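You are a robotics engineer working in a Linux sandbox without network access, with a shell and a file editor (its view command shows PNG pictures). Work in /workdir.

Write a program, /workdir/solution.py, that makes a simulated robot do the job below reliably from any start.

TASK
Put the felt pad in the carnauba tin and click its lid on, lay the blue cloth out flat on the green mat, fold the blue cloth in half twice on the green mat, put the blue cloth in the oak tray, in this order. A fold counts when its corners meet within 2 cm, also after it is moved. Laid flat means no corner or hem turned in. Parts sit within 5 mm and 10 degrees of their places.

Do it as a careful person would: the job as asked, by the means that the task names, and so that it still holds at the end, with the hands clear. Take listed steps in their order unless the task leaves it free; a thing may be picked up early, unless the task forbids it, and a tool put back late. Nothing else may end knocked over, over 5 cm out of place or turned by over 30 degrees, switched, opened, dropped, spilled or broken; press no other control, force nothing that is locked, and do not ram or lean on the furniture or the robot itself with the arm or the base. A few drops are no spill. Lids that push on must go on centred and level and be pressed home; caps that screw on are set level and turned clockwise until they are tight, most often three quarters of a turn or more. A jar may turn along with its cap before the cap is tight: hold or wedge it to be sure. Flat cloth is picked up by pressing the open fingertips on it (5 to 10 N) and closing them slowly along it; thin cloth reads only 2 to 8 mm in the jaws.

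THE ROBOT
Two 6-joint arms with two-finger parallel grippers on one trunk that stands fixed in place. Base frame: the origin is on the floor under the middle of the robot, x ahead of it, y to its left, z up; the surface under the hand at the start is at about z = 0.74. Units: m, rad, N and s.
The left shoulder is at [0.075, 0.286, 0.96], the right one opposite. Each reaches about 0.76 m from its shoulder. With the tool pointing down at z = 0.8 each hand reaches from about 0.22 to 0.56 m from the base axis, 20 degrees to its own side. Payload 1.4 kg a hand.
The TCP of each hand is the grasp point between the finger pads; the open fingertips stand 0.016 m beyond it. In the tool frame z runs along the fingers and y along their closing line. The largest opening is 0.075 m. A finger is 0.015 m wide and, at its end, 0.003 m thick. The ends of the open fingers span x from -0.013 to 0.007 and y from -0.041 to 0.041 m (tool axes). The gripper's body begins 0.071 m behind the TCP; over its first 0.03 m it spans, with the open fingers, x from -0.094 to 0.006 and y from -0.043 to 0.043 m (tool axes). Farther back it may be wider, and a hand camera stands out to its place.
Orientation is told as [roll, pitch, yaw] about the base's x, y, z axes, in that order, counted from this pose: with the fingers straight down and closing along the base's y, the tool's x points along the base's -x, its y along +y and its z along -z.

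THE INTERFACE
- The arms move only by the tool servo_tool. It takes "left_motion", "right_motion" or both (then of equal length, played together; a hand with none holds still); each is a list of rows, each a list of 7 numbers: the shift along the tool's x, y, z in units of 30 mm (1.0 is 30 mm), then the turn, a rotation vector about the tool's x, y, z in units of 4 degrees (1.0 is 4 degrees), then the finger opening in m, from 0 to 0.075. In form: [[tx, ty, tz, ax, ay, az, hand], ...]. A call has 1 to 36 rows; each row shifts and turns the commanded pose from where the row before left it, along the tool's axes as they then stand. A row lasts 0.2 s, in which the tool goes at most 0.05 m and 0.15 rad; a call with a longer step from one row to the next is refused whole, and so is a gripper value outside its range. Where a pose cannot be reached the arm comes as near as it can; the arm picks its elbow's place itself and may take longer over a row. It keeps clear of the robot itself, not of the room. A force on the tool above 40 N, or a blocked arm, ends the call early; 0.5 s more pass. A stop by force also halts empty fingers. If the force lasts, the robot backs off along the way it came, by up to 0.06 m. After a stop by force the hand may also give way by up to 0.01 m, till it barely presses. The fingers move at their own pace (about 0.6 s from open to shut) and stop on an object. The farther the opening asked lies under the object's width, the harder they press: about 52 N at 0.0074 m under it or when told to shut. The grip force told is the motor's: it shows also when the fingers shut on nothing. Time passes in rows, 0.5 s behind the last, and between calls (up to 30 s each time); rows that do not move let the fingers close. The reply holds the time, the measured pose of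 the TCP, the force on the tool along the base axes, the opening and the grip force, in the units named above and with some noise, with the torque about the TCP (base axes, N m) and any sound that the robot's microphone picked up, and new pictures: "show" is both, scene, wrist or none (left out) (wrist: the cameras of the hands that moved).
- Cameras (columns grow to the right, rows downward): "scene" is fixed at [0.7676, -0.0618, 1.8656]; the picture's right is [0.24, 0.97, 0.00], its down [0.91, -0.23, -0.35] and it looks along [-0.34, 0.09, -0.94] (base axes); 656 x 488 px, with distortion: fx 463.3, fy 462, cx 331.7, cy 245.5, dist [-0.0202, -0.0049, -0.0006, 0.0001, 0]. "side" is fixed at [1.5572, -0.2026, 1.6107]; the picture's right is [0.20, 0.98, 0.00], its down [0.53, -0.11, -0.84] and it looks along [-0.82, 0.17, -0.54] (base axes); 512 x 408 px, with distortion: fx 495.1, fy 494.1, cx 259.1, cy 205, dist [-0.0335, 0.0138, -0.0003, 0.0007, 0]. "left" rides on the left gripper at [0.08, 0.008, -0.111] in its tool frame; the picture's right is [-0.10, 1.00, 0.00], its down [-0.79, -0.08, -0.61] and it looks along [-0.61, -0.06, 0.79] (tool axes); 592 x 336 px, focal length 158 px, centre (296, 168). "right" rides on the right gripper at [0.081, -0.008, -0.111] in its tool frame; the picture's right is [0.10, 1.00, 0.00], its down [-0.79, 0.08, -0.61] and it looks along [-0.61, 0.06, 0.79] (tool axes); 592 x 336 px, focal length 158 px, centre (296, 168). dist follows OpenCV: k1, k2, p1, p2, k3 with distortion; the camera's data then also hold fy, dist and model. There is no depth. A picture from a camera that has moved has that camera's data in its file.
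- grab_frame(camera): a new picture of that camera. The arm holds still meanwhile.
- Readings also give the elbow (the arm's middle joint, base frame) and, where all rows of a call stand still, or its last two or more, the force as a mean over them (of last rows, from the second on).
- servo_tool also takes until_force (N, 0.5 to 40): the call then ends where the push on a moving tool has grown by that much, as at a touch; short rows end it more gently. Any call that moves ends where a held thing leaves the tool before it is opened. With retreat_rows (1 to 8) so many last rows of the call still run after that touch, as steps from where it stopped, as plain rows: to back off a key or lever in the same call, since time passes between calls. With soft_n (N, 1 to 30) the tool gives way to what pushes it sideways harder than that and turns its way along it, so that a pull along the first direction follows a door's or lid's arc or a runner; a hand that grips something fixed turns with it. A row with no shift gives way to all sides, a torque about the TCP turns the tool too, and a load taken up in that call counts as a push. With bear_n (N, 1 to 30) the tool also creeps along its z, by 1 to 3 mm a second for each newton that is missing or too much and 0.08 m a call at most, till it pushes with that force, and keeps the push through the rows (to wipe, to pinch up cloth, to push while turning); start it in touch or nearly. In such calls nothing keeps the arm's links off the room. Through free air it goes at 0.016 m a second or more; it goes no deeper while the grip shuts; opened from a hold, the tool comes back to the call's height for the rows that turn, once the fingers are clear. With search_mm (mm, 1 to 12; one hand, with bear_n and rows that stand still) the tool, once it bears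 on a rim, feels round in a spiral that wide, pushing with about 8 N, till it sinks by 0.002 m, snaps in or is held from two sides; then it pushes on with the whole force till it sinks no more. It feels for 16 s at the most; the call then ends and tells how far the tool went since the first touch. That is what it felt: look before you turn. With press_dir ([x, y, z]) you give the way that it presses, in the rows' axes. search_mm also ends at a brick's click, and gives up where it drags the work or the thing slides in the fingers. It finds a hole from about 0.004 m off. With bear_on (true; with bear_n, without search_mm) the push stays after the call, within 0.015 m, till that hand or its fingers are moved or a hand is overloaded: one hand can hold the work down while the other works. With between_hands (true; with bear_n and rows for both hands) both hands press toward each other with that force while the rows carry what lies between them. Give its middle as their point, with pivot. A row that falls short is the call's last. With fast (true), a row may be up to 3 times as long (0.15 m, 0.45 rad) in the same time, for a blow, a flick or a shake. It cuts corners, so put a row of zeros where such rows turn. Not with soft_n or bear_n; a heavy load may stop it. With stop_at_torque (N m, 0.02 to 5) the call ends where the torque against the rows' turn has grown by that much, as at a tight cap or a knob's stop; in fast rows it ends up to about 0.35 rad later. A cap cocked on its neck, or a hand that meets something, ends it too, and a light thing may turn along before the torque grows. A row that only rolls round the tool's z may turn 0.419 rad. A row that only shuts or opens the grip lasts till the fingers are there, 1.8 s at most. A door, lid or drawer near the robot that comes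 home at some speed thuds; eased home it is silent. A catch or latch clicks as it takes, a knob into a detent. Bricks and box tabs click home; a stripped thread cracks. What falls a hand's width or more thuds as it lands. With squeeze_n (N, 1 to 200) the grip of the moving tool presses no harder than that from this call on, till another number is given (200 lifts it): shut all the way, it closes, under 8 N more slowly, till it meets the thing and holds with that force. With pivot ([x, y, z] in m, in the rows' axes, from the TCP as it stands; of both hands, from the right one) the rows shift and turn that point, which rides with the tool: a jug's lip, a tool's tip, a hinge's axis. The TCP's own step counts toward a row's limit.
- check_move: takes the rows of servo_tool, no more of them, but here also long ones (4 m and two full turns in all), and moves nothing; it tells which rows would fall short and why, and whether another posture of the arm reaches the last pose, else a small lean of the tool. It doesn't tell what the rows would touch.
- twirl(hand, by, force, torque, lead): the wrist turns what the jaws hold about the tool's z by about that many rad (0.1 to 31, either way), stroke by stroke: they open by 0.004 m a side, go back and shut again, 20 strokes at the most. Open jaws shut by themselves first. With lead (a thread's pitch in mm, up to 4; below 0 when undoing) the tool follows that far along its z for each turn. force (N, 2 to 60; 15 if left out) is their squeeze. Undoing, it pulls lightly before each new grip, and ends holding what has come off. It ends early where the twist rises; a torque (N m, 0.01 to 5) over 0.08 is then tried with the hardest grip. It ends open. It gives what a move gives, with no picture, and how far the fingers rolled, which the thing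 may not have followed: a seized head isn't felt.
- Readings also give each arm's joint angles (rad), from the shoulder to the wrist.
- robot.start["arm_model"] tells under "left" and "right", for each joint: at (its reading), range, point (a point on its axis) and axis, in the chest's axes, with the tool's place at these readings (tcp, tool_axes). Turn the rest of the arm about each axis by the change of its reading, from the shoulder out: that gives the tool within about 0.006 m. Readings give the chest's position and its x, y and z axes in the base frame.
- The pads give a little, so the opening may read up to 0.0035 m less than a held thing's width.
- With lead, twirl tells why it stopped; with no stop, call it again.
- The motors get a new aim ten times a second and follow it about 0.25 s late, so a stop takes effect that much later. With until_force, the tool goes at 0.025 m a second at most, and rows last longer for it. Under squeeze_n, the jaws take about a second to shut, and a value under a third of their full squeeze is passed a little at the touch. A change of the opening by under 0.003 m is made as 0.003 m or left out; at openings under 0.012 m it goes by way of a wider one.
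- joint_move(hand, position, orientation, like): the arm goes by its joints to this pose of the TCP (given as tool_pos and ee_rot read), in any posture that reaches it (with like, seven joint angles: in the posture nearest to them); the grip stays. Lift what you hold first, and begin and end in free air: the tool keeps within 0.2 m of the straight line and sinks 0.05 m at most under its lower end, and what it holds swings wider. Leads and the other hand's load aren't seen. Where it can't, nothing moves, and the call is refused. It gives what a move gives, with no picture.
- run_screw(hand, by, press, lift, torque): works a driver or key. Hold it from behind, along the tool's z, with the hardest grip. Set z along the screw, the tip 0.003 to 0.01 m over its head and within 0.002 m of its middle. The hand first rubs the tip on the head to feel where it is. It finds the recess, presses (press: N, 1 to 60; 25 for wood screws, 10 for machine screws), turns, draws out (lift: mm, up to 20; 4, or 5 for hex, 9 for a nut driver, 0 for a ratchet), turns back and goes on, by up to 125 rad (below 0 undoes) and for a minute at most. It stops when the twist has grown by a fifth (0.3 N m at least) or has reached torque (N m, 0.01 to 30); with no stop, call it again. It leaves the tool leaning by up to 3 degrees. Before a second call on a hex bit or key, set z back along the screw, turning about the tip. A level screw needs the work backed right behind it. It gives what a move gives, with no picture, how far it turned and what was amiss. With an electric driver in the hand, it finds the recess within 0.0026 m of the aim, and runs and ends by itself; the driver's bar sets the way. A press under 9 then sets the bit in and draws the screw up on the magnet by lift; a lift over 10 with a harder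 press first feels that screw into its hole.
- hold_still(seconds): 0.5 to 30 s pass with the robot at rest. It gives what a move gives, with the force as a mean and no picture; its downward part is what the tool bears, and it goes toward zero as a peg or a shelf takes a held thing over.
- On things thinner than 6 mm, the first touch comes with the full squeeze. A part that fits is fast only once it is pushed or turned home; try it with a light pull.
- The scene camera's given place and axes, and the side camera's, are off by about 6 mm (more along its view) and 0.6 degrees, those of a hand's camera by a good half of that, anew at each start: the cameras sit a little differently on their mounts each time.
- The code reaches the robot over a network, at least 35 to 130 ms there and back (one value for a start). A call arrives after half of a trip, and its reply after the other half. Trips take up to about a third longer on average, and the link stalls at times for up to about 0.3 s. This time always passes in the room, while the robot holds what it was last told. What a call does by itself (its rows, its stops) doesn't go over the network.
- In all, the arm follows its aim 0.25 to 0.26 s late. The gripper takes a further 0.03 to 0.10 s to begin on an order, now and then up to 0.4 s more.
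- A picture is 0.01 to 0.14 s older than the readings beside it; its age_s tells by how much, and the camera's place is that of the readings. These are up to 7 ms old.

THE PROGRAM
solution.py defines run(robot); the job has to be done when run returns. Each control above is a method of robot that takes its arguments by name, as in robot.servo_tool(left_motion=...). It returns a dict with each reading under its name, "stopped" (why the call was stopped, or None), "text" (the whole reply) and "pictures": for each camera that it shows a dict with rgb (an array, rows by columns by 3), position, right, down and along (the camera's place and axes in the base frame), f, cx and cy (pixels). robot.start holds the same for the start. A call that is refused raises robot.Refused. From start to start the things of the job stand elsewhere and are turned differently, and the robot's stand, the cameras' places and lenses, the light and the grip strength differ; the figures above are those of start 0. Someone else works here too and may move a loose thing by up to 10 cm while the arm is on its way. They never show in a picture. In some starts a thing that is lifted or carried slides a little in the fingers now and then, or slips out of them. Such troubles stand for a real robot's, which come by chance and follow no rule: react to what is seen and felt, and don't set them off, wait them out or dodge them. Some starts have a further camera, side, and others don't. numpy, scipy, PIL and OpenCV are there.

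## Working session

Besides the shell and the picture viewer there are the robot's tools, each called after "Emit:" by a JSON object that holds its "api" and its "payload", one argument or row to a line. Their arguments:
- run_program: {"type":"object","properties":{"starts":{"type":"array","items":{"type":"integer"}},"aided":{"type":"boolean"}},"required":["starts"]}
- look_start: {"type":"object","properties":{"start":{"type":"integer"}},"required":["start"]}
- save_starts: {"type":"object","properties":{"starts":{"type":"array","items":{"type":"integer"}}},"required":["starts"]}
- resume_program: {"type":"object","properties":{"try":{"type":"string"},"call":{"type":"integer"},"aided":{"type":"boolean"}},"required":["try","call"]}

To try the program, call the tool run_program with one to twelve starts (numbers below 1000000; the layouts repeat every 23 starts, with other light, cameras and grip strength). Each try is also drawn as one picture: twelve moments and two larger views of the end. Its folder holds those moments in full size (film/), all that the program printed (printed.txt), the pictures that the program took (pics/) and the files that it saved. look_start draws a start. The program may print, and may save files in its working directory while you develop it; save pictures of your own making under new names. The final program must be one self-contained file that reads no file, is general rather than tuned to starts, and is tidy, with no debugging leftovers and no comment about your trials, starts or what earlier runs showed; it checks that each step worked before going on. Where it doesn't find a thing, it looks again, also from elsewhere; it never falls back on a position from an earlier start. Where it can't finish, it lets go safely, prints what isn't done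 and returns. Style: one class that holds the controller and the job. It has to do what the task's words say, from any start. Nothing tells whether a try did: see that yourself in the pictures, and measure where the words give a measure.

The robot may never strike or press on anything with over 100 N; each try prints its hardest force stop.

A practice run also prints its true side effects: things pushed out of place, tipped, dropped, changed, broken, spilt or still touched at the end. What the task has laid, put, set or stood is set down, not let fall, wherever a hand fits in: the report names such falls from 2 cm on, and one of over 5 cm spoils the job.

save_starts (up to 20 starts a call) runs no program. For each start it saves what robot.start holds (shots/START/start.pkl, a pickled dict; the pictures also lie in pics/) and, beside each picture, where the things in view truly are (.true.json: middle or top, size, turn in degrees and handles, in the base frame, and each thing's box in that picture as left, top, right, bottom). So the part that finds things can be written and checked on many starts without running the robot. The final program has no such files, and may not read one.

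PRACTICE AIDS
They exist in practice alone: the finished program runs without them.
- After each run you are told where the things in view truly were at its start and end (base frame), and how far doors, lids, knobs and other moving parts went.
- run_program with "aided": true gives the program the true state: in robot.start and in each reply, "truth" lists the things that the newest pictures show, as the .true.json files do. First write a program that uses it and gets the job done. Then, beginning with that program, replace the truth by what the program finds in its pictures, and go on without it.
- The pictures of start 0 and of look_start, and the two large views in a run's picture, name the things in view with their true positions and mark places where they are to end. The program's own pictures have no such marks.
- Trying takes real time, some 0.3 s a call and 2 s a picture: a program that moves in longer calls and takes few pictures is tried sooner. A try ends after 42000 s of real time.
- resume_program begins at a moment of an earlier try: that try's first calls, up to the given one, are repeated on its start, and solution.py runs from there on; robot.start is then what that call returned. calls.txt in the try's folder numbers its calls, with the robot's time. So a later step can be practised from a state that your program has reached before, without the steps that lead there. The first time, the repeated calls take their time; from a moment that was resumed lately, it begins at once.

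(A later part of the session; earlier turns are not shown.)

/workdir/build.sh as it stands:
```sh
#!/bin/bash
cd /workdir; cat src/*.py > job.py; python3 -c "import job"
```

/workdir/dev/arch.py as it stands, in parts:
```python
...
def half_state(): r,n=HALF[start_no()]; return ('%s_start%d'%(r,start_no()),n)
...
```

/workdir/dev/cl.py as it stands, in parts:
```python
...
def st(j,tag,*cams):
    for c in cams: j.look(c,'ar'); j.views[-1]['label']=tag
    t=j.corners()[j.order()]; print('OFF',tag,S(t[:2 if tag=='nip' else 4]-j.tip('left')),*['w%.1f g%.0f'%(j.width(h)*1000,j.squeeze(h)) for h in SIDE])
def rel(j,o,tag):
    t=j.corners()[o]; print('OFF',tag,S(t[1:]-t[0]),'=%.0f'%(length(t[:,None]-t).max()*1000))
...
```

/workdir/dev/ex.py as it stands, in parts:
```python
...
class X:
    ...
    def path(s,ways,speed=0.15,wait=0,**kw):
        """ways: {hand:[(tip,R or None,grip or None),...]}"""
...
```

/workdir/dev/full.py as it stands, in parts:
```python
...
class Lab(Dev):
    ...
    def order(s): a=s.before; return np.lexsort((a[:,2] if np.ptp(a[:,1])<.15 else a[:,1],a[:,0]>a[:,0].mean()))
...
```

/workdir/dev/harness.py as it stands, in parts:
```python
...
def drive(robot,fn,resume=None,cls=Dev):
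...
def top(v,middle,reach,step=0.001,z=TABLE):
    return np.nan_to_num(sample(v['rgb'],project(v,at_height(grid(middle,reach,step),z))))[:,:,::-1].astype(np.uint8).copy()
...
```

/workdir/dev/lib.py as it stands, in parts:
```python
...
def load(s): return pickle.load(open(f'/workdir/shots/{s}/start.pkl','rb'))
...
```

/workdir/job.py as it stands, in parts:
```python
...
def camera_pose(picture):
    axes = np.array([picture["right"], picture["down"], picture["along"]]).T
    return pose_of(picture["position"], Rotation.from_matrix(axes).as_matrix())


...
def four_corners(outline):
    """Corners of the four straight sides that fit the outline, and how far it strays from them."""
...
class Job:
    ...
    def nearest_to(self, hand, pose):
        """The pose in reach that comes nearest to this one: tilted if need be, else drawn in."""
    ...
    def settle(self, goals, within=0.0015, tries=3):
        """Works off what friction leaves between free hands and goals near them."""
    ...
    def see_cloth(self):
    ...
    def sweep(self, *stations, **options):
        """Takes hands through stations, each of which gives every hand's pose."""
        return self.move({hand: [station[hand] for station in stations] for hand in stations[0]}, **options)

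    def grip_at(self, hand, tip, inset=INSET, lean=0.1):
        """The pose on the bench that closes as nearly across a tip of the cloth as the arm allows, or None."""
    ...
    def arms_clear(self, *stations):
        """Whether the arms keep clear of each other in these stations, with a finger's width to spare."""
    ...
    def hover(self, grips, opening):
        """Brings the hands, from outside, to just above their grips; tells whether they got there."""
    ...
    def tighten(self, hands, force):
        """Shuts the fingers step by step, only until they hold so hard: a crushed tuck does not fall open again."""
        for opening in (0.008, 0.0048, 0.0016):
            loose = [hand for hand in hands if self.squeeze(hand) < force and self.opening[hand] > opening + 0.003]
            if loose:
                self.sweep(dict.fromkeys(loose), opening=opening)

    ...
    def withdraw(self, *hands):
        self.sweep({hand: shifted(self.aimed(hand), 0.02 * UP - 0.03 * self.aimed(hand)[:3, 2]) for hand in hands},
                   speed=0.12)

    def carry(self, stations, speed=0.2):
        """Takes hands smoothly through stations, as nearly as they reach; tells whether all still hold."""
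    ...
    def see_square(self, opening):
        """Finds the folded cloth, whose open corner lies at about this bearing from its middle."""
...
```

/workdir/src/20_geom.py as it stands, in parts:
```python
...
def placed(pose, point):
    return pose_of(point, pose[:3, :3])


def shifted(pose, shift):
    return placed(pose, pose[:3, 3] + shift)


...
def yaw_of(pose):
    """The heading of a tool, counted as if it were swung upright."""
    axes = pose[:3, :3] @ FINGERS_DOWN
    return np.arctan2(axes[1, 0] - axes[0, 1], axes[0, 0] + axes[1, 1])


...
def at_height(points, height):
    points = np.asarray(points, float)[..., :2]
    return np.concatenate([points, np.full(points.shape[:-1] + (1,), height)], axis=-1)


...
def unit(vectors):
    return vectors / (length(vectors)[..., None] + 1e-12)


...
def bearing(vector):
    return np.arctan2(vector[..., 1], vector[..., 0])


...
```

```bash
cd /workdir; cat src/30_vision.py; cat dev/harness.py; cat dev/full.py
```

```text
# ---------------------------------------------------------------- pictures

def camera_pose(picture):
    axes = np.array([picture["right"], picture["down"], picture["along"]]).T
    return pose_of(picture["position"], Rotation.from_matrix(axes).as_matrix())


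def distorted(view, flat):
    k1, k2, p1, p2, k3 = view["dist"]
    x, y = flat[..., 0], flat[..., 1]
    r2 = x * x + y * y
    scale = 1 + r2 * (k1 + r2 * (k2 + r2 * k3))
    return np.stack([x * scale + 2 * p1 * x * y + p2 * (r2 + 2 * x * x),
                     y * scale + 2 * p2 * x * y + p1 * (r2 + 2 * y * y)], axis=-1)


def project(view, points):
    local = carried(np.linalg.inv(view["pose"]), points)
    flat = local[..., :2] / np.maximum(local[..., 2:], 1e-3)
    return (distorted(view, flat) if view["dist"].any() else flat) * view["focal"] + view["centre"]


def sight_lines(view, pixels):
    """Rays through the pixels, in the camera's axes."""
    seen = (np.asarray(pixels, float) - view["centre"]) / view["focal"]
    flat = seen.copy()
    for _ in range(4 if view["dist"].any() else 0):
        flat += seen - distorted(view, flat)
    return at_height(flat, 1.0)


def on_plane(view, pixels, height):
    rays = sight_lines(view, pixels) @ view["pose"][:3, :3].T
    origin = view["pose"][:3, 3]
    return (origin + rays * (height - origin[2]) / np.minimum(rays[..., 2:], -1e-3))[..., :2]


def sample(image, pixels):
    """The image at a 2-D array of pixel places; NaN outside of it."""
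    return cv2.remap(image.astype(np.float32), pixels.astype(np.float32), None, cv2.INTER_LINEAR,
                     borderMode=cv2.BORDER_CONSTANT, borderValue=(np.nan,) * 4)


def grid(middle, reach, step):
    """A square of places on the table; its rows run with x, its columns with y."""
    line = np.arange(-reach, reach + step / 2, step)
    return np.stack(np.meshgrid(line, line, indexing="ij"), axis=-1) + np.asarray(middle)[:2]


def pixel_grid(view):
    return np.moveaxis(np.indices(view["rgb"].shape[:2])[::-1], 0, -1)


def chroma(rgb):
    """Logarithms of red and of blue against green."""
    logs = np.log(cv2.GaussianBlur(rgb, (0, 0), 0.7) + 6)
    return logs[..., ::2] - logs[..., 1:2]


def disc(radius):
    return cv2.getStructuringElement(cv2.MORPH_ELLIPSE, (2 * int(radius) + 1,) * 2)


def morph(mask, operation, radius):
    return cv2.morphologyEx(mask.astype(np.uint8), operation, disc(radius)) > 0


def largest_patch(mask):
    labels, count = ndimage.label(mask)
    return labels == 1 + np.bincount(labels.ravel())[1:].argmax() if count else mask


def outlines(mask):
    found = cv2.findContours(mask.astype(np.uint8), cv2.RETR_EXTERNAL, cv2.CHAIN_APPROX_NONE)[0]
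    return [line[:, 0].astype(float) for line in sorted(found, key=len, reverse=True)]


def over_bench(view):
    places = on_plane(view, pixel_grid(view), TABLE)
    return (abs(places[..., 0] - 0.52) < 0.36) & (abs(places[..., 1] + 0.08) < 0.55)


def mat_tint(view, mat):
    """The mat's colour in this camera, found as what is greener than the bench; None if unseen."""
    colours, light, bench = chroma(view["rgb"]), view["rgb"].min(axis=2), over_bench(view)
    if bench.sum() < 2000:
        return None
    white = np.median(colours[bench & (light >= np.percentile(light[bench], 85))], axis=0)
    green = bench & (colours < white - 0.05).all(axis=2) & (light > 40)
    if mat is not None:
        green &= abs(into_frame(mat, on_plane(view, pixel_grid(view), TABLE))).max(axis=2) < MAT / 2
    return np.median(colours[green], axis=0) if green.sum() > 2500 else None


def mat_edge(view):
    """Pixels, to a fraction, where the mat borders on the bare bench."""
    green = (length(view["colour"]) < 0.09) & over_bench(view) & (view["grey"] > 40)
    steps = np.arange(-4, 4.01, 0.25)
    found = [np.empty((0, 2))]
    for line in outlines(morph(green, cv2.MORPH_OPEN, 2)):
        if len(line) < 60:
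            break
        normal = unit(np.roll(line, -4, axis=0) - np.roll(line, 4, axis=0))[:, ::-1] * [-1, 1]
        across = line[:, None] + steps[:, None] * normal[:, None]
        grey, beyond = sample(view["grey"], across), sample(view["colour"], across)[:, -3]
        dark, bright = grey[:, :5].mean(axis=1), grey[:, -6:].mean(axis=1)
        good = (bright > 1.2 * dark) & (beyond > 0.03).all(axis=1) & np.isfinite(grey).all(axis=1)
        rise = (grey[good] - dark[good, None]) / (bright - dark)[good, None]
        offset = steps[-1] + 0.125 - 0.25 * np.clip(2 * rise - 0.5, 0, 1).sum(axis=1)
        found.append(line[good] + offset[:, None] * normal[good])
    found = np.concatenate(found)
    return found[::max(1, len(found) // 70)]


def off_mat_edge(pose, rays, mat):
    """By what angle each ray of a camera passes the nearest edge of the mat."""
    corners = carried(np.linalg.inv(pose), at_height(rectangle(mat, MAT), TABLE))
    normals = np.cross(corners, np.roll(corners, -1, axis=0))
    misses = rays @ (normals / length(normals[:, :2])[:, None]).T
    return misses[np.arange(len(rays)), abs(misses).argmin(axis=1)]


def find_mat(view):
    """The mat's frame; None unless enough of its edge shows."""
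    edge = on_plane(view, mat_edge(view), TABLE)
    if len(edge) < 40:
        return None
    bounds = np.percentile(edge, [4, 96], axis=0)

    def misfit(frame):
        return abs(into_frame(frame, edge)).max(axis=1) - MAT / 2

    fits = [least_squares(misfit, [*middle, yaw], loss="cauchy", f_scale=0.004)
            for middle in (bounds[0] + MAT / 2, bounds[1] - MAT / 2) for yaw in (-0.4, 0, 0.4)]
    best = min(fits, key=lambda fit: fit.cost)
    return np.r_[best.x[:2], wrapped(best.x[2], np.pi / 2)] if np.median(abs(best.fun)) < 0.006 else None


def gripper_shape(views, expected):
    """The open gripper's pixels in its own camera, and those of its two fingertips."""
    ends, levels = [], []
    for view, (column, row) in product(views, expected.astype(int)):
        patch = cv2.resize(view["grey"][row - 18:row + 29, column - 20:column + 21], None, fx=4, fy=4,
                           interpolation=cv2.INTER_CUBIC)
        levels.append((np.percentile(patch[-20:], 10) + np.percentile(patch[:50], 25)) / 2)
        rows, columns = np.nonzero(largest_patch(patch <= levels[-1]))
        end = np.array([columns[rows < rows.min() + 6].mean() + 0.5, rows.min()])
        ends.append(end / 4 - 0.5 + [column - 20, row - 18])
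    grey = np.percentile([view["grey"] for view in views], 70, axis=0)
    body = largest_patch(morph(grey < np.percentile(levels, 70), cv2.MORPH_OPEN, 1))
    return morph(ndimage.binary_fill_holes(body), cv2.MORPH_DILATE, 4), np.median(np.reshape(ends, (-1, 2, 2)), axis=0)

import sys, os, time, pickle, copy, traceback, shutil, re
sys.path[:0]=['/workdir','/workdir/dev']
import job
from job import *
np.set_printoptions(precision=3,suppress=True,linewidth=220)
class Spy:
    def __init__(s,robot): s.r=robot; s.start=robot.start; s.Refused=robot.Refused; s.n=0; s.truth={}; s.take(robot.start); s.job=None; s.states={}; s.t=robot.start.get('time_s',0)
    def take(s,r):
        for t in r.get('truth') or []: s.truth[t['name']+(' floor' if t['name']=='oak tray' and 'top' in t else '')]=t
    def __getattr__(s,name):
        def f(**kw):
            if s.job: s.states[s.n]={k:(v if k=='gripper' else copy.deepcopy(v)) for k,v in s.job.__dict__.items() if k not in('robot','views','scene')}
            t=time.time(); r=getattr(s.r,name)(**kw); s.n+=1; s.take(r)
            if name in('servo_tool','joint_move'):
                j=s.job; j.note(r); who=[f.name for f in traceback.extract_stack()[:-1] if f.name not in('play','move','go','travel')][-1]
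                extra=[l for l in r['text'].split('\n') if 'reach' in l or not re.match(r'(left|right)[_ ]|time_s|chest|stopped in',l)]
                print(f"#{s.n} t{r['time_s']:.0f}+{r['time_s']-s.t:.1f} {who}",*[f"{h[0]}{j.tip(h)} F{np.round(r[h+'_wrist_force']).astype(int)} w{r[h+'_gripper_width']*1000:.1f} g{r[h+'_grasp_force']:.0f}" for h in SIDE if h+'_motion' in kw or kw.get('hand')==h],(r['stopped'] or '')[:175],*extra)
                s.t=r['time_s']
            return r
        return f
class Dev(Job):
    def __init__(s,robot,state=None):
        spy=Spy(robot); s.views=[]
        if state is None: super().__init__(spy)
        else: s.__dict__.update(state); s.robot=spy
        spy.job=s
    def look(s,camera,tag=None):
        v=super().look(camera); tag=tag or traceback.extract_stack()[-2].name
        name=f'v/{s.robot.n:03d}_{camera}_{tag}.png'; os.makedirs('v',exist_ok=True); cv2.imwrite(name,v['rgb'][:,:,::-1].astype(np.uint8))
        s.views.append(dict({k:x for k,x in v.items() if k not in('rgb','grey','colour','blue')},name=name,n=s.robot.n,camera=camera,tag=tag,tint=s.tint[camera],truth=copy.deepcopy(s.robot.truth),mat=s.mat,tray=s.tray,hands={h:s.pose(h) for h in SIDE},widths={h:s.width(h) for h in SIDE}))
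        return v
    def snap(s,tag,*cams):
        for c in cams:
            try: s.look(c,tag)
            except s.robot.Refused: pass
        if 'blue cloth' in s.robot.truth: print('   ',tag,s.corners().round(3).tolist(),s.robot.truth['blue cloth'].get('lies_open'),s.robot.truth['blue cloth']['top_z'])
    def w(s,p): return to_world(s.mat,s.robot.truth,p)
    def corners(s): return s.w(s.robot.truth['blue cloth']['own_corners'])
    def true(s,name): return s.w(s.robot.truth[name]['centre'])
    def fit_arm(s,hand,views):
        t=time.process_time(); r=super().fit_arm(hand,views); print('fit',hand,'px',r,'cpu %.1f'%(time.process_time()-t),((s.errors[hand]-USUAL_ERRORS)/ERROR_SPREAD).round(1)); return r
def to_world(mat,truth,p):
    p=np.array(p,float); m=truth['green mat']['top']; p[...,:2]=from_frame(mat,p[...,:2]-m[:2]); return p
def start_no(): return int(re.search(r'start(\d+)',os.getcwd()).group(1))
def drive(robot,fn,resume=None,cls=Dev):
    out=sys.stdout; sys.stdout=open('log.txt','w',buffering=1); shutil.copy('/workdir/job.py','job_used.py'); t=time.time()
    j=cls(robot,state_at(*resume) if resume else None); msg=None
    if resume: j.robot.n=resume[1]
    try: msg=fn(j)
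    except Exception as e: traceback.print_exc(file=sys.stdout); msg='EXC '+repr(e)
    finally:
        j.robot.states[j.robot.n]={k:v for k,v in j.__dict__.items() if k not in('robot','views','scene')}
        pickle.dump(j.views,open('views.pkl','wb')); pickle.dump(j.robot.states,open('states.pkl','wb')); print('RESULT',msg); sys.stdout=out
    print(msg or '','real %.0f cpu %.0f'%(time.time()-t,time.process_time()))
def views(run,pick=lambda v:True):
    for v in pickle.load(open(f'/workdir/runs/{run}/views.pkl','rb')):
        if not pick(v): continue
        v['rgb']=cv2.imread(f'/workdir/runs/{run}/'+v['name'])[:,:,::-1].astype(np.float32); v['grey']=v['rgb'].mean(2)
        v['colour']=chroma(v['rgb'])-(v['tint'] if v['tint'] is not None else (-.15,-.22)); v['blue']=v['colour'][...,1]-v['colour'][...,0]
        yield v
def top(v,middle,reach,step=0.001,z=TABLE):
    return np.nan_to_num(sample(v['rgb'],project(v,at_height(grid(middle,reach,step),z))))[:,:,::-1].astype(np.uint8).copy()
def offline(run,n):
    j=Job.__new__(Job); j.__dict__.update(state_at(run,n)); return j
def state_at(run,n):
    S=pickle.load(open(f'/workdir/runs/{run}/states.pkl','rb')); return dict(dict(grips={}),**S[n])|dict(aim=S[n-1]['aim'],opening=S[n-1]['opening'])
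from harness import *
def run_no(): return int(os.path.basename(os.getcwd())[:3])
def S(x): return str((np.asarray(x)*1000).round().astype(int).tolist()).replace(' ','')
class Lab(Dev):
    def see_cloth(s):
        o=super().see_cloth(); s.before=s.corners(); did=s.__dict__.pop('did',None)
        if did in('f1','sw'): s.half(did,o)
        elif did is not None: s.laid(o,did)
        return o
    def plan_lay(s,*a):
        p=super().plan_lay(*a); s.did=3 if p is None else p[2]; return p
    def hang_out(s,*a): s.did=3; super().hang_out(*a)
    def smooth(s,*a): s.did=2; super().smooth(*a)
    def halve(s,c,lean,run):
        s.did='f1' if lean<.2 else None; s.t0=halving_line(s.scene,c); super().halve(c,lean,run)
    def pinch(s,tips,*a):
        if inside('halve'): print('OFF ctr',S([tips[h].place[0]-s.t0[h].place[0] for h in SIDE]))
        return super().pinch(tips,*a)
    def nip(s,g,f):
        super().nip(g,f)
        if inside('halve'): s.mark('nip')
    def swivel(s,*a): s.did='sw'; super().swivel(*a)
    def carry(s,st,*a):
        r=super().carry(st,*a)
        if inside('halve') and not inside('set_down'): s.mark('laid' if a else 'hang')
        return r
    def order(s): a=s.before; return np.lexsort((a[:,2] if np.ptp(a[:,1])<.15 else a[:,1],a[:,0]>a[:,0].mean()))
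    def mark(s,tag):
        for c in ('left','right')+(('scene',) if tag=='nip' else ()): s.look(c,'ar'); s.views[-1]['label']=tag
        t=s.corners()[s.order()]; H=['right','left']*2 if s.did else ['left']*4
        print('OFF',tag,S([length(p-s.tip(h)) for p,h in zip(t,H)]),*(['w%.1f g%.0f'%(s.width(h)*1000,s.squeeze(h)) for h in SIDE] if tag=='hang' else []))
    def laid(s,o,last):
        m=misshape(o,(CLOTH,CLOTH)); c=at_height(four_corners(o)[0],TABLE+.002); s.views[-1]['tag']='alSH'[int(last)]
        print('OFF','alSH'[int(last)]+(S(m) if m<.2 else '')+(S(length(c[:,None]-s.corners()).min(1)) if m<.03 else ''))
    def half(s,tag,o):
        s.views[-1]['tag']=tag; t=s.corners(); D=length(t[:,None]-t)
        pr=sorted([(a,b) if t[a,2]>t[b,2] else (b,a) for a in range(4) for b in range(a) if D[a,b]<.12],key=lambda p:-t[p[0],1])
        print('OFF',tag,'#%d'%s.robot.n,S([t[a]-t[b] for a,b in pr]) if tag=='f1' else '','m'+S(min(misshape(o,(CLOTH/2,CLOTH)),misshape(o,(CLOTH,CLOTH/2)))))
    def see_square(s,a):
        try: super().see_square(a)
        finally: s.views[-1]['tag']='f2'
        _,tip,d=s.square; t=s.corners(); q=into_frame(np.r_[tip.place,bearing(-tip.inward)],t)
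        print('OFF #%d'%s.robot.n,traceback.extract_stack()[-2].name[:2],'saw',S(d),'=%.0f'%(length(t[:,None]-t).max()*1000),S([np.ptp(q[:,0]),np.ptp(q[:,1]),np.ptp(t[:,2])])); print('   corners',S(q),S(t[:,2]-TABLE))
    def put_lid_on(s):
        super().put_lid_on(); print('OFF t%d'%s.robot.t,S(s.true('carnauba tin lid')-s.true('carnauba wax tin')))
    def fold_twice(s,c):
        print('OFF NL #%d'%s.robot.n)
        try: return super().fold_twice(c)
        except RuntimeError as e: print('OFF',e); raise
    def stow_cloth(s): print('OFF STOW #%d'%s.robot.n); super().stow_cloth(); print('OFF DONE t%d'%s.robot.t)
def inside(*names): return next((f.name for f in traceback.extract_stack() if f.name in names),None)
class Once(Lab):
    def fold_cloth(s): s.slide_tray(s.plan_bench()); s.fold_twice(s.flatten())
```

```bash
cd /workdir; cat dev/cl.py; cat dev/of.py; cat dev/st.py; cat dev/wv.py; cat solution.py; sed -n 1,60p dev/arch.py
```

```text
from arch import *
def st(j,tag,*cams):
    for c in cams: j.look(c,'ar'); j.views[-1]['label']=tag
    t=j.corners()[j.order()]; print('OFF',tag,S(t[:2 if tag=='nip' else 4]-j.tip('left')),*['w%.1f g%.0f'%(j.width(h)*1000,j.squeeze(h)) for h in SIDE])
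def rel(j,o,tag):
    t=j.corners()[o]; print('OFF',tag,S(t[1:]-t[0]),'=%.0f'%(length(t[:,None]-t).max()*1000))
def classic(j,inset=(.024,.028),lean=(.2,.7),op=OPEN,apex=.115,over=-.02,zend=.02,force=4):
    c=four_corners(j.see_cloth())[0]; j.did=None; o=j.order()[[2,3,1,0]]; rel(j,o[:2],'low')
    tips={'left':corner_tip(c,3),'right':corner_tip(c,0)}; ends={'left':corner_tip(c,2),'right':corner_tip(c,1)}; inset=dict(zip(SIDE,inset)); lean=dict(zip(SIDE,lean))
    g={h:j.grip_at(h,t,inset[h],lean[h]) for h,t in tips.items()}; print('OFF lean',*['%.2f'%np.arccos(-p[2,2]) for p in g.values()])
    assert j.arms_clear({h:shifted(p,[0,.005*SIDE[h],0]) for h,p in g.items()}); j.hover(g,op)
    j.nip(g,force); j.tighten(g,3); st(j,'nip','left','right')
    e={h:t.place+inset[h]*t.inward+[over,0] for h,t in ends.items()}
    def at(p,z): return {h:placed(g[h],at_height(g[h][:2,3]*(1-p)+e[h]*p,TABLE+z)) for h in SIDE}
    j.carry([at(.1,.055),at(.35,apex),at(.6,apex),at(.9,.05),at(1,zend)],.1); st(j,'laid','left','right')
    j.let_go(*SIDE,opening=.05); j.look('left','ar'); j.views[-1]['label']='off'; rel(j,o,'off'); j.see_square(np.pi/4)
import sys,glob,os
for a in sys.argv[1:]:
  for p in sorted(glob.glob(f'/workdir/runs/{a}' if '_' in a else f'/workdir/runs/{a}_*'),key=lambda p:int(p.split('start')[1])):
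    r=os.path.basename(p); print(r[:3]+'/'+r.split('start')[1],' | '.join(l[4:].strip() for l in open(p+'/log.txt') if l.startswith(('OFF','RESULT EXC','Stopped'))).replace('| NL','\n   '))
import sys,glob; sys.path.insert(0,'/workdir/dev')
from full import *
for a in sys.argv[1:]:
  for p in sorted(glob.glob(f'runs/{a}_*')):
    V=pickle.load(open(p+'/views.pkl','rb')); T=lambda v: to_world(v['mat'],v['truth'],v['truth']['blue cloth']['own_corners'])
    t0=T(V[0]); tl=T([v for v in V if v.get('label')=='hang'][0]); o=np.lexsort((abs(tl[:,0]-tl[:,0].mean()),t0[:,0]>t0[:,0].mean())); o=np.lexsort((t0[:,2],t0[:,0]>t0[:,0].mean()))
    print(p[5:],'z',S(t0[o,2]-TABLE),'flat',S(t0[o][[0,2],:2]-t0[o][[1,3],:2]),end=' ')
    for v in V:
        if v['camera']=='left' and 'label' in v:
            t=T(v)[o]; print(v['label'],S(t[[0,2]]-t[[1,3]]),end=' ')
            if v['label']=='nip': print('mv',S((t-t0[o])[:,0]),end=' ')
    t=T(V[-1])[o]; print('end',S(t-t[1]))
import sys,glob; sys.path.insert(0,'/workdir/dev')
from full import *
labs,cols,W=sys.argv[1],int(sys.argv[2]),int(sys.argv[3]); T=[]
for a in sys.argv[4:]:
  for p in sorted(glob.glob(f'runs/{a}' if '_' in a else f'runs/{a}_*')):
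    for v in views(p[5:],lambda v:re.search(labs,v['camera']+'.'+v.get('label',v['tag']))):
        cam=v['camera']; c=to_world(v['mat'],v['truth'],v['truth']['blue cloth']['centre'])
        u,w=project(v,c).round().astype(int); r={'scene':70,'side':55}.get(cam,100)
        if cam in SIDE: u,w=296,100
        im=cv2.resize(np.clip(np.pad(v['rgb'],((r,r),(r,r),(0,0)))[w:w+2*r,u:u+2*r,::-1]*1.2,0,255).astype(np.uint8),(W,W),interpolation=cv2.INTER_CUBIC)
        cv2.putText(im,p[5:].replace('_start','/')+' '+cam+' '+v.get('label',v['tag']),(3,14),0,.45,(0,0,255),1); T.append(im)
T+=[T[0]*0]*(-len(T)%cols); cv2.imwrite('view/m.png',np.vstack([np.hstack(T[i:i+cols]) for i in range(0,len(T),cols)]))
import sys; sys.path.insert(0,'/workdir/dev')
from lip import *
def run(robot): drive(robot,lambda j:(fold1(j,.007),lip(j))[1],resume=flat_state(),cls=Lab)
from full import *
HALF={102:('098',236),104:('098',381),107:('098',344),11:('069',194),5:('069',219),1:('069',223),0:('069',166)}
def half_state(): r,n=HALF[start_no()]; return ('%s_start%d'%(r,start_no()),n)
def mv(j,tag,*cams):
    for c in cams: j.look(c,'ar'); j.views[-1]['label']=tag
    print('OFF',tag,S((j.corners()-j.before)[j.order()][:,0]))
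def trial(j):
    c=four_corners(j.see_cloth())[0]; tips=halving_line(j.scene,c); H=tips['left']
    g=j.grip_at('right',H._replace(yaw=tips['right'].yaw),.035,.4)
    j.travel({'left':scooping(at_height(H.place+[.05,.035],TABLE+.01),PINCH)},opening=PINCH)
    j.hover({'right':g},WIDE_PINCH)
    for f in (3,6,9):
        j.go('right',g,pushing('right',g,-f*UP),rows=2)
        j.shut_slowly('right',opening=.042); mv(j,'f%d'%f,'left','scene')
        j.go('right',pushing('right',g,-3*UP)); j.go('right',None,opening=WIDE_PINCH,rows=5); mv(j,'back','left')
    j.withdraw('right')
def hl(j,tag,*cams):
    for c in cams: j.look(c,'ar'); j.views[-1]['label']=tag
    print('OFF',tag,S(length(j.corners()-j.tip('left'))[j.order()]),'w%.1f g%.0f'%(j.width('left')*1000,j.squeeze('left')))
def two(j,inset=.018,op=WIDE_PINCH,lean=.45,more=.004,tilt=.7):
    c=four_corners(j.see_cloth())[0]; tips=halving_line(j.scene,c)
    assert j.pinch(tips,inset,op,lean); mv(j,'nip'); hl(j,'nip','left','right')
    end=max(.37,j.mat[0]-.17); way=j.laying(HALVING,end+.23,np.array([end,c[:,1].mean()])); gap=line_between(j.grips)[2]+more
    j.carry(j.hoisting(way[0][0],gap,way[0][1]+.025)); hl(j,'hang','left','right')
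    j.carry([j.lined_up(p,np.pi/2,gap,h,tilt) for p,h in way],.12); hl(j,'laid','left')
    j.set_down(*SIDE,opening=.024); j.see_square(np.pi/4)
def var(j,inset=.018,op=WIDE_PINCH,lean=.45,more=.004,tilt=.7,force=6.5,hard=False,step=.0059):
    c=four_corners(j.see_cloth())[0]; tips=halving_line(j.scene,c); j.did=None
    g={h:j.grip_at(h,t,inset,lean) for h,t in tips.items()}; j.hover(g,op)
    j.sweep(g,{h:pushing(h,p,-force*UP) for h,p in g.items()},rows=2); a={h:j.tip(h) for h in SIDE}
    j.sweep(dict.fromkeys(SIDE),opening=.008,rows=int((op-.008)/step),squeeze_n=200)
    if hard: j.sweep(dict.fromkeys(SIDE),opening=0.)
    else: j.tighten(g,7)
    print('OFF press',S([a[h][0]-g[h][0,3] for h in SIDE]),'drift',S([j.tip(h)[0]-a[h][0] for h in SIDE]))
    j.sweep(raised(g,.002)); j.tighten(g,3); j.sweep(raised(g,.02),rows=2); j.mark('nip')
    end=max(.37,j.mat[0]-.17); way=j.laying(HALVING,end+.23,np.array([end,c[:,1].mean()])); gap=line_between(j.grips)[2]+more
    j.carry(j.hoisting(way[0][0],gap,way[0][1]+.025)); j.mark('hang')
    j.carry([j.lined_up(p,np.pi/2,gap,h,tilt) for p,h in way],.12); j.mark('laid')
    j.set_down(*SIDE,opening=.024); j.see_square(np.pi/4)
def cyc(j,V):
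    c=four_corners(j.see_cloth())[0]; tips=halving_line(j.scene,c); j.did=None; o=j.order()
    def X(): j.look('scene','ar'); return (j.corners()-j.before)[o][:,0]*[1,1,-1,-1]
    for v in V:
        p=dict(inset=.018,op=WIDE_PINCH,lean=.45,force=6.5,step=.0059)|v
        g={h:j.grip_at(h,t,p['inset'],p['lean']) for h,t in tips.items()}; j.hover(g,p['op']); a=X()
        j.sweep(g,{h:pushing(h,q,-p['force']*UP) for h,q in g.items()},rows=2); out=[]
        j.sweep(dict.fromkeys(SIDE),opening=.012,rows=int((p['op']-.012)/p['step']),squeeze_n=200); b=X(); j.look('left','ar'); j.views[-1]['label']=str(v)
        j.sweep({h:pushing(h,q,-3*UP) for h,q in g.items()}); j.sweep(dict.fromkeys(SIDE),opening=OPEN,rows=8); d=X()
        print('OFF NL',v,'from',S(a),'moved',S(b-a),'lag',S((b-a)[[1,3]]-(b-a)[[0,2]]),'back',S(d))
        j.sweep(raised(g,.025))
def st(j,tag,*cams):
    for c in cams: j.look(c,'ar'); j.views[-1]['label']=tag
    t=j.corners()[j.order()]; print('OFF',tag,S(t-j.tip('left')),*['w%.1f g%.0f'%(j.width(h)*1000,j.squeeze(h)) for h in SIDE])
def classic(j,inset=.02,op=.06,lean=.45,apex=.115,over=0.,zend=.02,force=4):
    c=four_corners(j.see_cloth())[0]; j.did=None
    tips={'left':corner_tip(c,3),'right':corner_tip(c,0)}; ends={'left':corner_tip(c,2),'right':corner_tip(c,1)}
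    g={h:j.grip_at(h,t,inset,lean) for h,t in tips.items()}; print('OFF clear',j.arms_clear(raised(g,.08),g)); j.hover(g,op)
    j.nip(g,force); st(j,'nip','left','right')
    e={h:t.place+inset*t.inward+[over,0] for h,t in ends.items()}
    def at(p,z): return {h:placed(g[h],at_height(g[h][:2,3]*(1-p)+e[h]*p,TABLE+z)) for h in SIDE}
```

```bash
cd /workdir; ./build.sh; cp job.py solution.py; python3 -c "import solution"
```

```text
(no output)
```

Emit:
{"api": "run_program", "payload": {
  "starts": [200]
}}

```text
start 200: the program ran to its end; ended at 968 s after 494 calls; force stops 0; side effects: none; picture: runs/147_start200/film.png
truly, at the start (base frame, m): felt pad middle [0.563, -0.334, 0.757], turned -63.0 degrees; carnauba tin lid middle [0.472, -0.453, 0.765], turned -153.0 degrees; blue cloth middle [0.628, 0.244, 0.757], its own corners [[0.571, 0.268, 0.741], [0.553, 0.182, 0.758], [0.742, 0.267, 0.741], [0.665, 0.367, 0.741]], 27% lying open; green mat top [0.57, -0.13, 0.74], turned -90.0 degrees; oak tray top [0.591, -0.342, 0.748], turned -63.0 degrees; carnauba wax tin middle [0.43, -0.368, 0.769], turned -63.0 degrees; oak tray middle [0.554, -0.361, 0.756], turned -63.0 degrees
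truly, at the end (base frame, m): felt pad middle [0.425, -0.377, 0.777], turned -71.0 degrees; carnauba tin lid middle [0.426, -0.377, 0.787], turned -157.0 degrees; blue cloth middle [0.544, 0.034, 0.744], its own corners [[0.649, 0.114, 0.741], [0.425, 0.17, 0.75], [0.381, -0.123, 0.746], [0.668, -0.096, 0.76]], 80% lying open; green mat top [0.57, -0.13, 0.74], turned -90.0 degrees; oak tray top [0.587, -0.348, 0.748], turned -62.0 degrees; carnauba wax tin middle [0.426, -0.377, 0.769], turned -64.0 degrees; oak tray middle [0.549, -0.367, 0.756], turned -62.0 degrees
Stopped: the cloth would not lie flat. Not done: cloth laid flat and folded twice; cloth into the tray.
```

View /workdir/runs/147_start200/film.png

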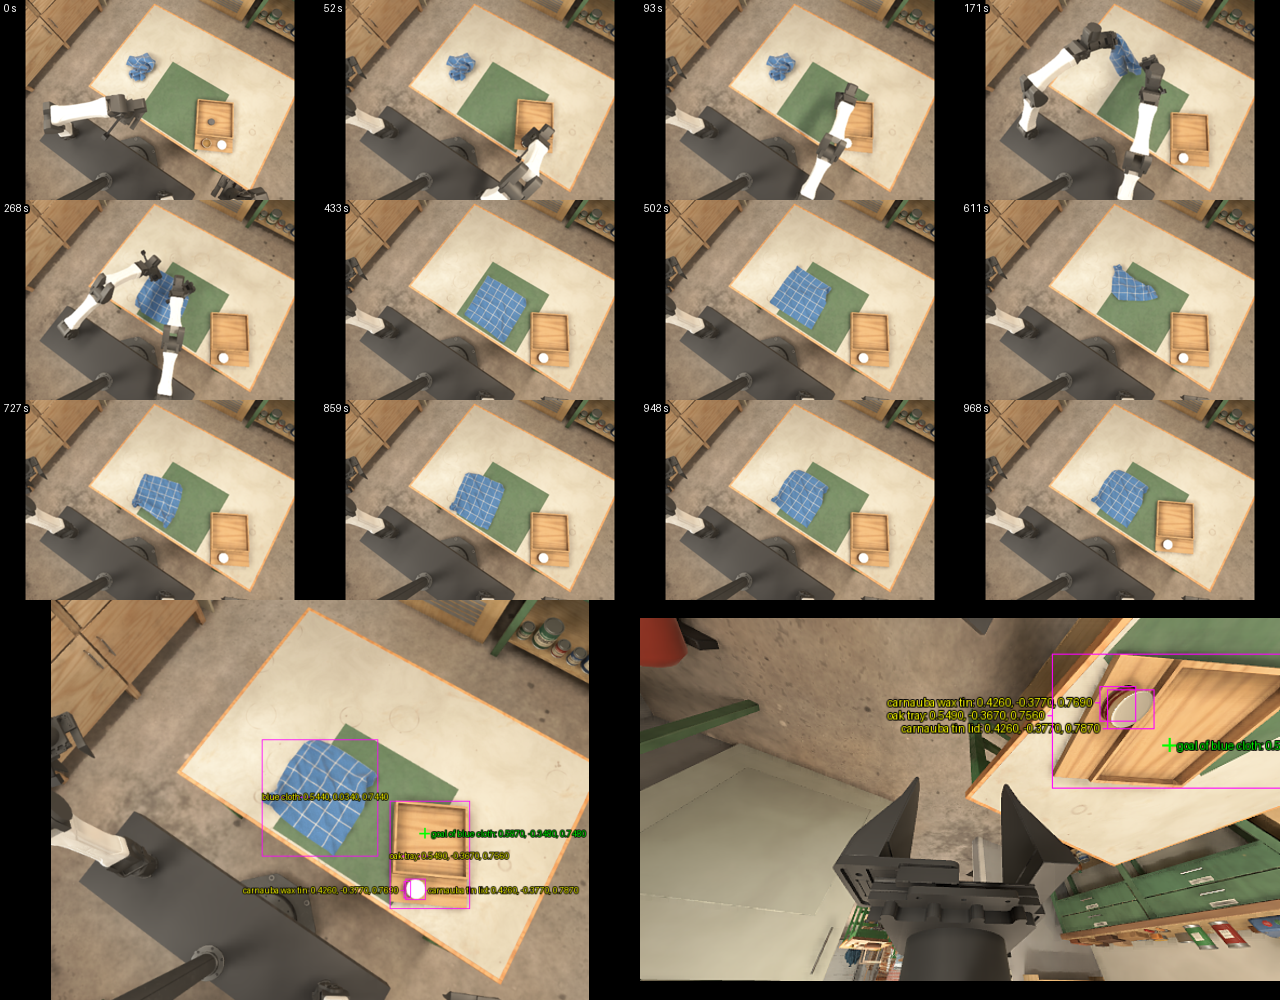

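```bash
cd /workdir; ls runs/147_start200 runs/147_start200/pics | head -120; cut -c1-150 runs/147_start200/calls.txt | sed -n 1,10p
```

```text
runs/147_start200:
calls.txt
film
film.png
pics
printed.txt
solution.py

runs/147_start200/pics:
000_left.json
000_left.png
000_right.json
000_right.png
000_scene.json
000_scene.png
000_side.json
000_side.png
001_left.json
001_left.png
002_right.json
002_right.png
004_scene.json
004_scene.png
007_left.json
007_left.png
008_right.json
008_right.png
010_left.json
010_left.png
011_right.json
011_right.png
014_left.json
014_left.png
015_right.json
015_right.png
017_left.json
017_left.png
018_right.json
018_right.png
021_left.json
021_left.png
022_right.json
022_right.png
025_scene.json
025_scene.png
026_scene.json
026_scene.png
028_right.json
028_right.png
031_scene.json
031_scene.png
033_right.json
033_right.png
042_right.json
042_right.png
051_right.json
051_right.png
054_scene.json
054_scene.png
056_right.json
056_right.png
066_right.json
066_right.png
083_right.json
083_right.png
098_scene.json
098_scene.png
099_scene.json
099_scene.png
119_scene.json
119_scene.png
142_scene.json
142_scene.png
165_scene.json
165_scene.png
186_scene.json
186_scene.png
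211_scene.json
211_scene.png
228_scene.json
228_scene.png
248_scene.json
248_scene.png
268_scene.json
268_scene.png
274_scene.json
274_scene.png
280_scene.json
280_scene.png
298_scene.json
298_scene.png
317_scene.json
317_scene.png
334_scene.json
334_scene.png
354_scene.json
354_scene.png
380_scene.json
380_scene.png
398_scene.json
398_scene.png
418_scene.json
418_scene.png
435_scene.json
435_scene.png
460_scene.json
460_scene.png
487_scene.json
487_scene.png
505_scene.json
505_scene.png
526_scene.json
526_scene.png
527_scene.json
527_scene.png
538_scene.json
538_scene.png
1 0.1 s grab_frame
2 0.3 s grab_frame
3 4.3 s servo_tool
4 4.5 s grab_frame
5 9.5 s servo_tool
6 9.7 s grab_frame
7 9.8 s grab_frame
8 12.7 s servo_tool
9 12.8 s grab_frame
10 13.0 s grab_frame
```

```bash
cd /workdir; cat > dev/pv.py <<'E'
import sys,glob,json,os; sys.path.insert(0,'/workdir/dev')
from harness import *
# pv.py cols size from to run : top views of an unaided run's scene pictures
cols,W,a,b=map(int,sys.argv[1:5]); T=[]
for r in sys.argv[5:]:
  for p in sorted(glob.glob(f'runs/{r}/pics/*_scene.png'),key=lambda p:int(os.path.basename(p).split('_')[0])):
    n=int(os.path.basename(p).split('_')[0])
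    if not a<=n<=b: continue
    q=json.load(open(p[:-3]+'json')); v=dict(rgb=cv2.imread(p)[:,:,::-1].astype(np.float32),pose=camera_pose(q),focal=np.array([q['f'],q.get('fy') or q['f']]),centre=np.array([q['cx'],q['cy']]),dist=np.array(q.get('dist') or [0]*5,float))
    im=cv2.resize(top(v,[.5,0],.34,.002),(W,W),interpolation=cv2.INTER_AREA); cv2.putText(im,str(n),(3,14),0,.45,(0,0,255),1); T.append(im)
T+=[T[0]*0]*(-len(T)%cols); cv2.imwrite('view/m.png',np.vstack([np.hstack(T[i:i+cols]) for i in range(0,len(T),cols)]))
E
python3 dev/pv.py 6 230 99 526 147_start200
```

```text
(no output)
```

View /workdir/view/m.png

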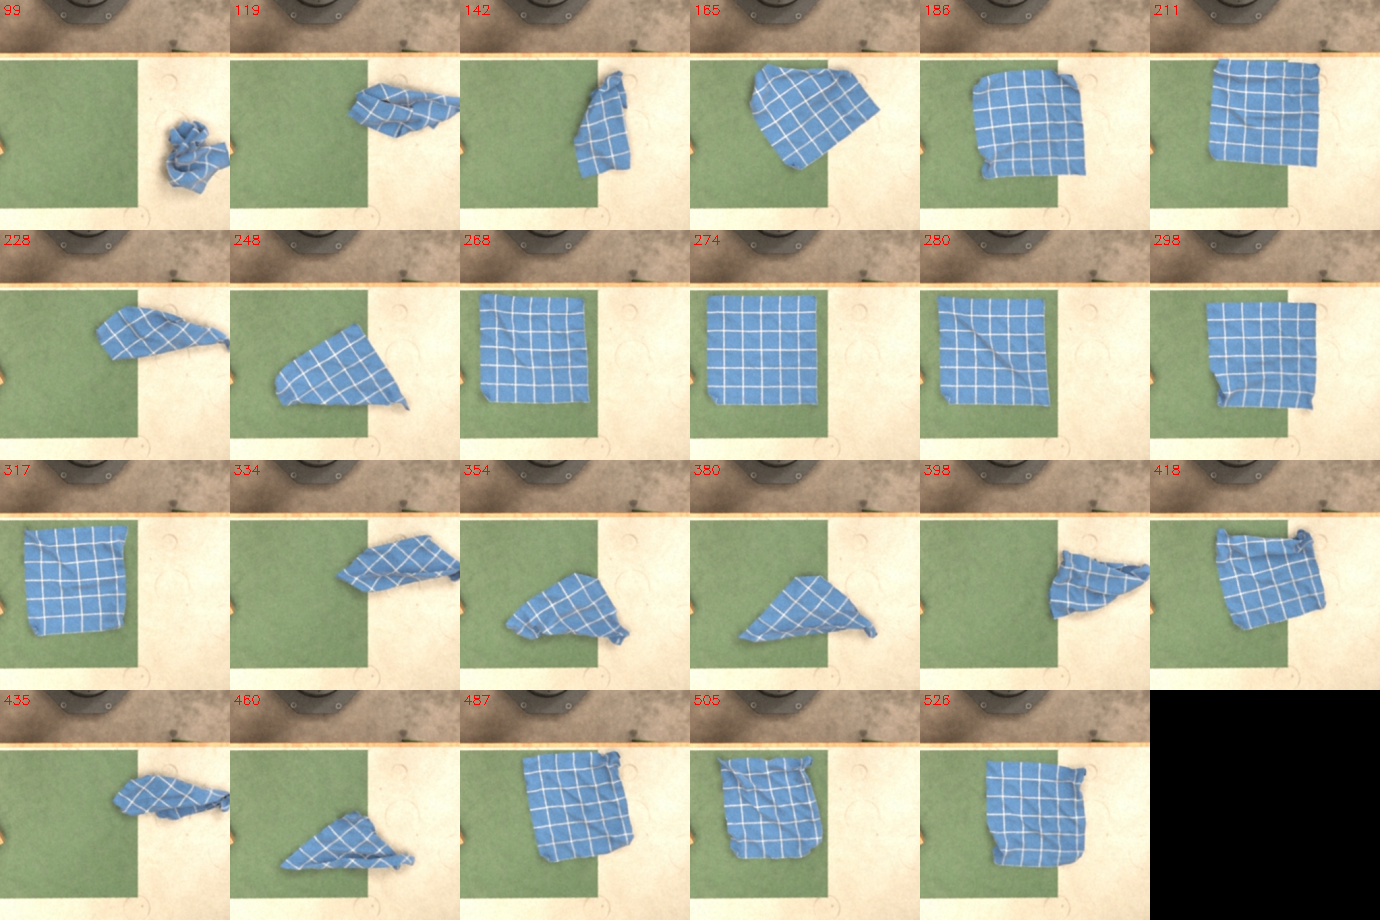

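```bash
cd /workdir; cat >> dev/cl.py <<'E'
def classic2(j,op=.055,off=.006,inset=.018,lean=.45,force=5,apex=.07,zend=.018,back=.045,sweep=.06,rop=.03):
    c=four_corners(j.see_cloth())[0]; j.did=None; o=j.order()[[2,3,1,0]]; rel(j,o[:2],'low'); rel(j,o[2:],'up')
    I={'left':(3,2,0),'right':(0,1,3)}; g={}; e={}; A={}
    for h,(a,b,d) in I.items():
        along,across=unit(c[b]-c[a]),unit(c[d]-c[a]); A[h]=at_height(along,0)
        p=c[a]+(op/2-off)*along+inset*across
        g[h]=j.grip_at(h,Tip(p,np.pi,across,bearing(across)),0,lean); e[h]=c[b]-back*along+inset*across
    print('OFF yaw',*['%.2f'%yaw_of(p) for p in g.values()],'lean',*['%.2f'%np.arccos(-p[2,2]) for p in g.values()])
    assert j.arms_clear({h:shifted(p,[0,.005*SIDE[h],0]) for h,p in g.items()}); j.hover(g,op)
    j.nip(g,force); j.tighten(g,3); st(j,'nip','left','right')
    def at(p,z): return {h:placed(g[h],at_height(g[h][:2,3]*(1-p)+e[h]*p,TABLE+z)) for h in SIDE}
    j.carry([at(.1,.05),at(.35,apex),at(.7,apex),at(.95,.035),at(1,zend)],.1)
    E={h:j.nearest_to(h,p) for h,p in at(1,zend).items()}; j.settle(E,.002,2); st(j,'laid','left','right','scene')
    j.sweep({h:shifted(E[h],rop/2*A[h]-.004*UP) for h in SIDE},opening=rop,rows=4); st(j,'open','left')
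    j.sweep({h:shifted(E[h],(rop/2+sweep)*A[h]-.006*UP) for h in SIDE},speed=.06); st(j,'swept','left')
    j.withdraw(*SIDE); rel(j,o,'off'); j.see_square(np.pi/4)
E
cat > solution.py <<'E'
import sys; sys.path.insert(0,'/workdir/dev')
from cl import *
def run(robot): drive(robot,classic2,resume=half_state(),cls=Lab)
E
```

```text
(no output)
```

Emit:
{"api": "resume_program", "payload": {
  "try": "098_start102",
  "call": 236,
  "aided": true
}}

```text
start 102: the program ran to its end; ended at 438 s after 27 calls; force stops 0; side effects: none; picture: runs/148_start102/film.png
truly, at the start (base frame, m): felt pad middle [0.414, -0.396, 0.757], turned 37.0 degrees; carnauba tin lid middle [0.546, -0.465, 0.765], turned -53.0 degrees; blue cloth middle [0.516, 0.183, 0.759], its own corners [[0.48, 0.238, 0.741], [0.416, 0.174, 0.743], [0.593, 0.181, 0.741], [0.618, 0.275, 0.741]], 23% lying open; green mat top [0.47, -0.13, 0.74], turned -90.0 degrees; oak tray top [0.417, -0.366, 0.748], turned 37.0 degrees; carnauba wax tin middle [0.47, -0.522, 0.769], turned 37.0 degrees; oak tray middle [0.442, -0.4, 0.756], turned 37.0 degrees
truly, at the end (base frame, m): carnauba tin lid middle [0.473, -0.614, 0.787], turned -63.0 degrees; blue cloth middle [0.529, -0.044, 0.746], its own corners [[0.598, 0.026, 0.745], [0.599, 0.024, 0.744], [0.53, 0.023, 0.746], [0.637, 0.013, 0.753]], 27% lying open; green mat top [0.47, -0.13, 0.74], turned -90.0 degrees; oak tray top [0.418, -0.459, 0.748], turned 37.0 degrees; oak tray middle [0.444, -0.492, 0.756], turned 37.0 degrees; carnauba wax tin middle [0.473, -0.614, 0.769], turned 44.0 degrees
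 real 125 cpu 1
```

Emit:
{"api": "resume_program", "payload": {
  "try": "069_start5",
  "call": 219,
  "aided": true
}}

```text
start 5: the program ran to its end; ended at 485 s after 26 calls; force stops 0; side effects: none; picture: runs/149_start5/film.png
truly, at the start (base frame, m): felt pad middle [0.456, -0.479, 0.757], turned -21.0 degrees; carnauba tin lid middle [0.469, -0.628, 0.765], turned -111.0 degrees; blue cloth middle [0.556, 0.204, 0.76], its own corners [[0.527, 0.264, 0.741], [0.475, 0.183, 0.753], [0.625, 0.195, 0.741], [0.6, 0.32, 0.741]], 22% lying open; green mat top [0.52, -0.13, 0.74], turned -90.0 degrees; oak tray top [0.483, -0.466, 0.748], turned -21.0 degrees; carnauba wax tin middle [0.38, -0.594, 0.769], turned -21.0 degrees; oak tray middle [0.468, -0.505, 0.756], turned -21.0 degrees
truly, at the end (base frame, m): carnauba tin lid middle [0.422, -0.594, 0.787], turned -72.0 degrees; blue cloth middle [0.569, -0.043, 0.744], its own corners [[0.641, 0.026, 0.742], [0.638, 0.032, 0.742], [0.651, 0.034, 0.751], [0.662, 0.032, 0.741]], 28% lying open; green mat top [0.52, -0.13, 0.74], turned -90.0 degrees; oak tray top [0.523, -0.465, 0.748], turned -21.0 degrees; carnauba wax tin middle [0.422, -0.594, 0.769], turned -12.0 degrees; oak tray middle [0.508, -0.505, 0.756], turned -21.0 degrees
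 real 184 cpu 1
```

```bash
cd /workdir; python3 dev/of.py 148 149; python3 dev/wv.py 'left|scene.(laid|f2)' 6 260 148 149
```

```text
148/102 low [[-2,2,1]] =3 | up [[1,7,-12]] =14 | yaw -1.63 1.51 lean 0.45 0.45 | nip [[-1,19,-5],[-3,10,9]] w9.6 g21 w3.6 g15 | laid [[-62,25,-45],[1,10,2],[15,20,-53],[13,23,-51]] w9.6 g22 w3.6 g15 | open [[-72,23,-45],[36,11,-40],[4,21,-54],[2,23,-53]] w29.6 g0 w29.7 g0 | swept [[-70,8,-47],[36,-3,-41],[-2,8,-49],[-3,10,-48]] w29.6 g0 w29.7 g0 | off [[-1,2,1],[38,-11,9],[-69,-1,2]] =108 | #263 cl saw 10 =108 [78,74,9]
149/5 low [[3,-5,5]] =8 | up [[-3,-3,-3]] =5 | yaw -1.62 1.52 lean 0.45 0.45 | nip [[-1,14,6],[4,6,24]] w9.2 g24 w4.5 g26 | laid [[-5,14,4],[-5,9,24],[27,16,-12],[29,11,-7]] w9.5 g24 w4.5 g26 | open [[-11,15,5],[10,11,17],[16,16,-13],[19,10,-11]] w29.7 g0 w29.7 g0 | swept [[-15,-6,6],[9,-11,19],[11,-7,-11],[14,-13,-9]] w29.7 g0 w29.7 g0 | off [[3,-6,1],[24,-1,-2],[-30,-1,22]] =59 | #245 cl saw 11 =24 [20,16,10]
```

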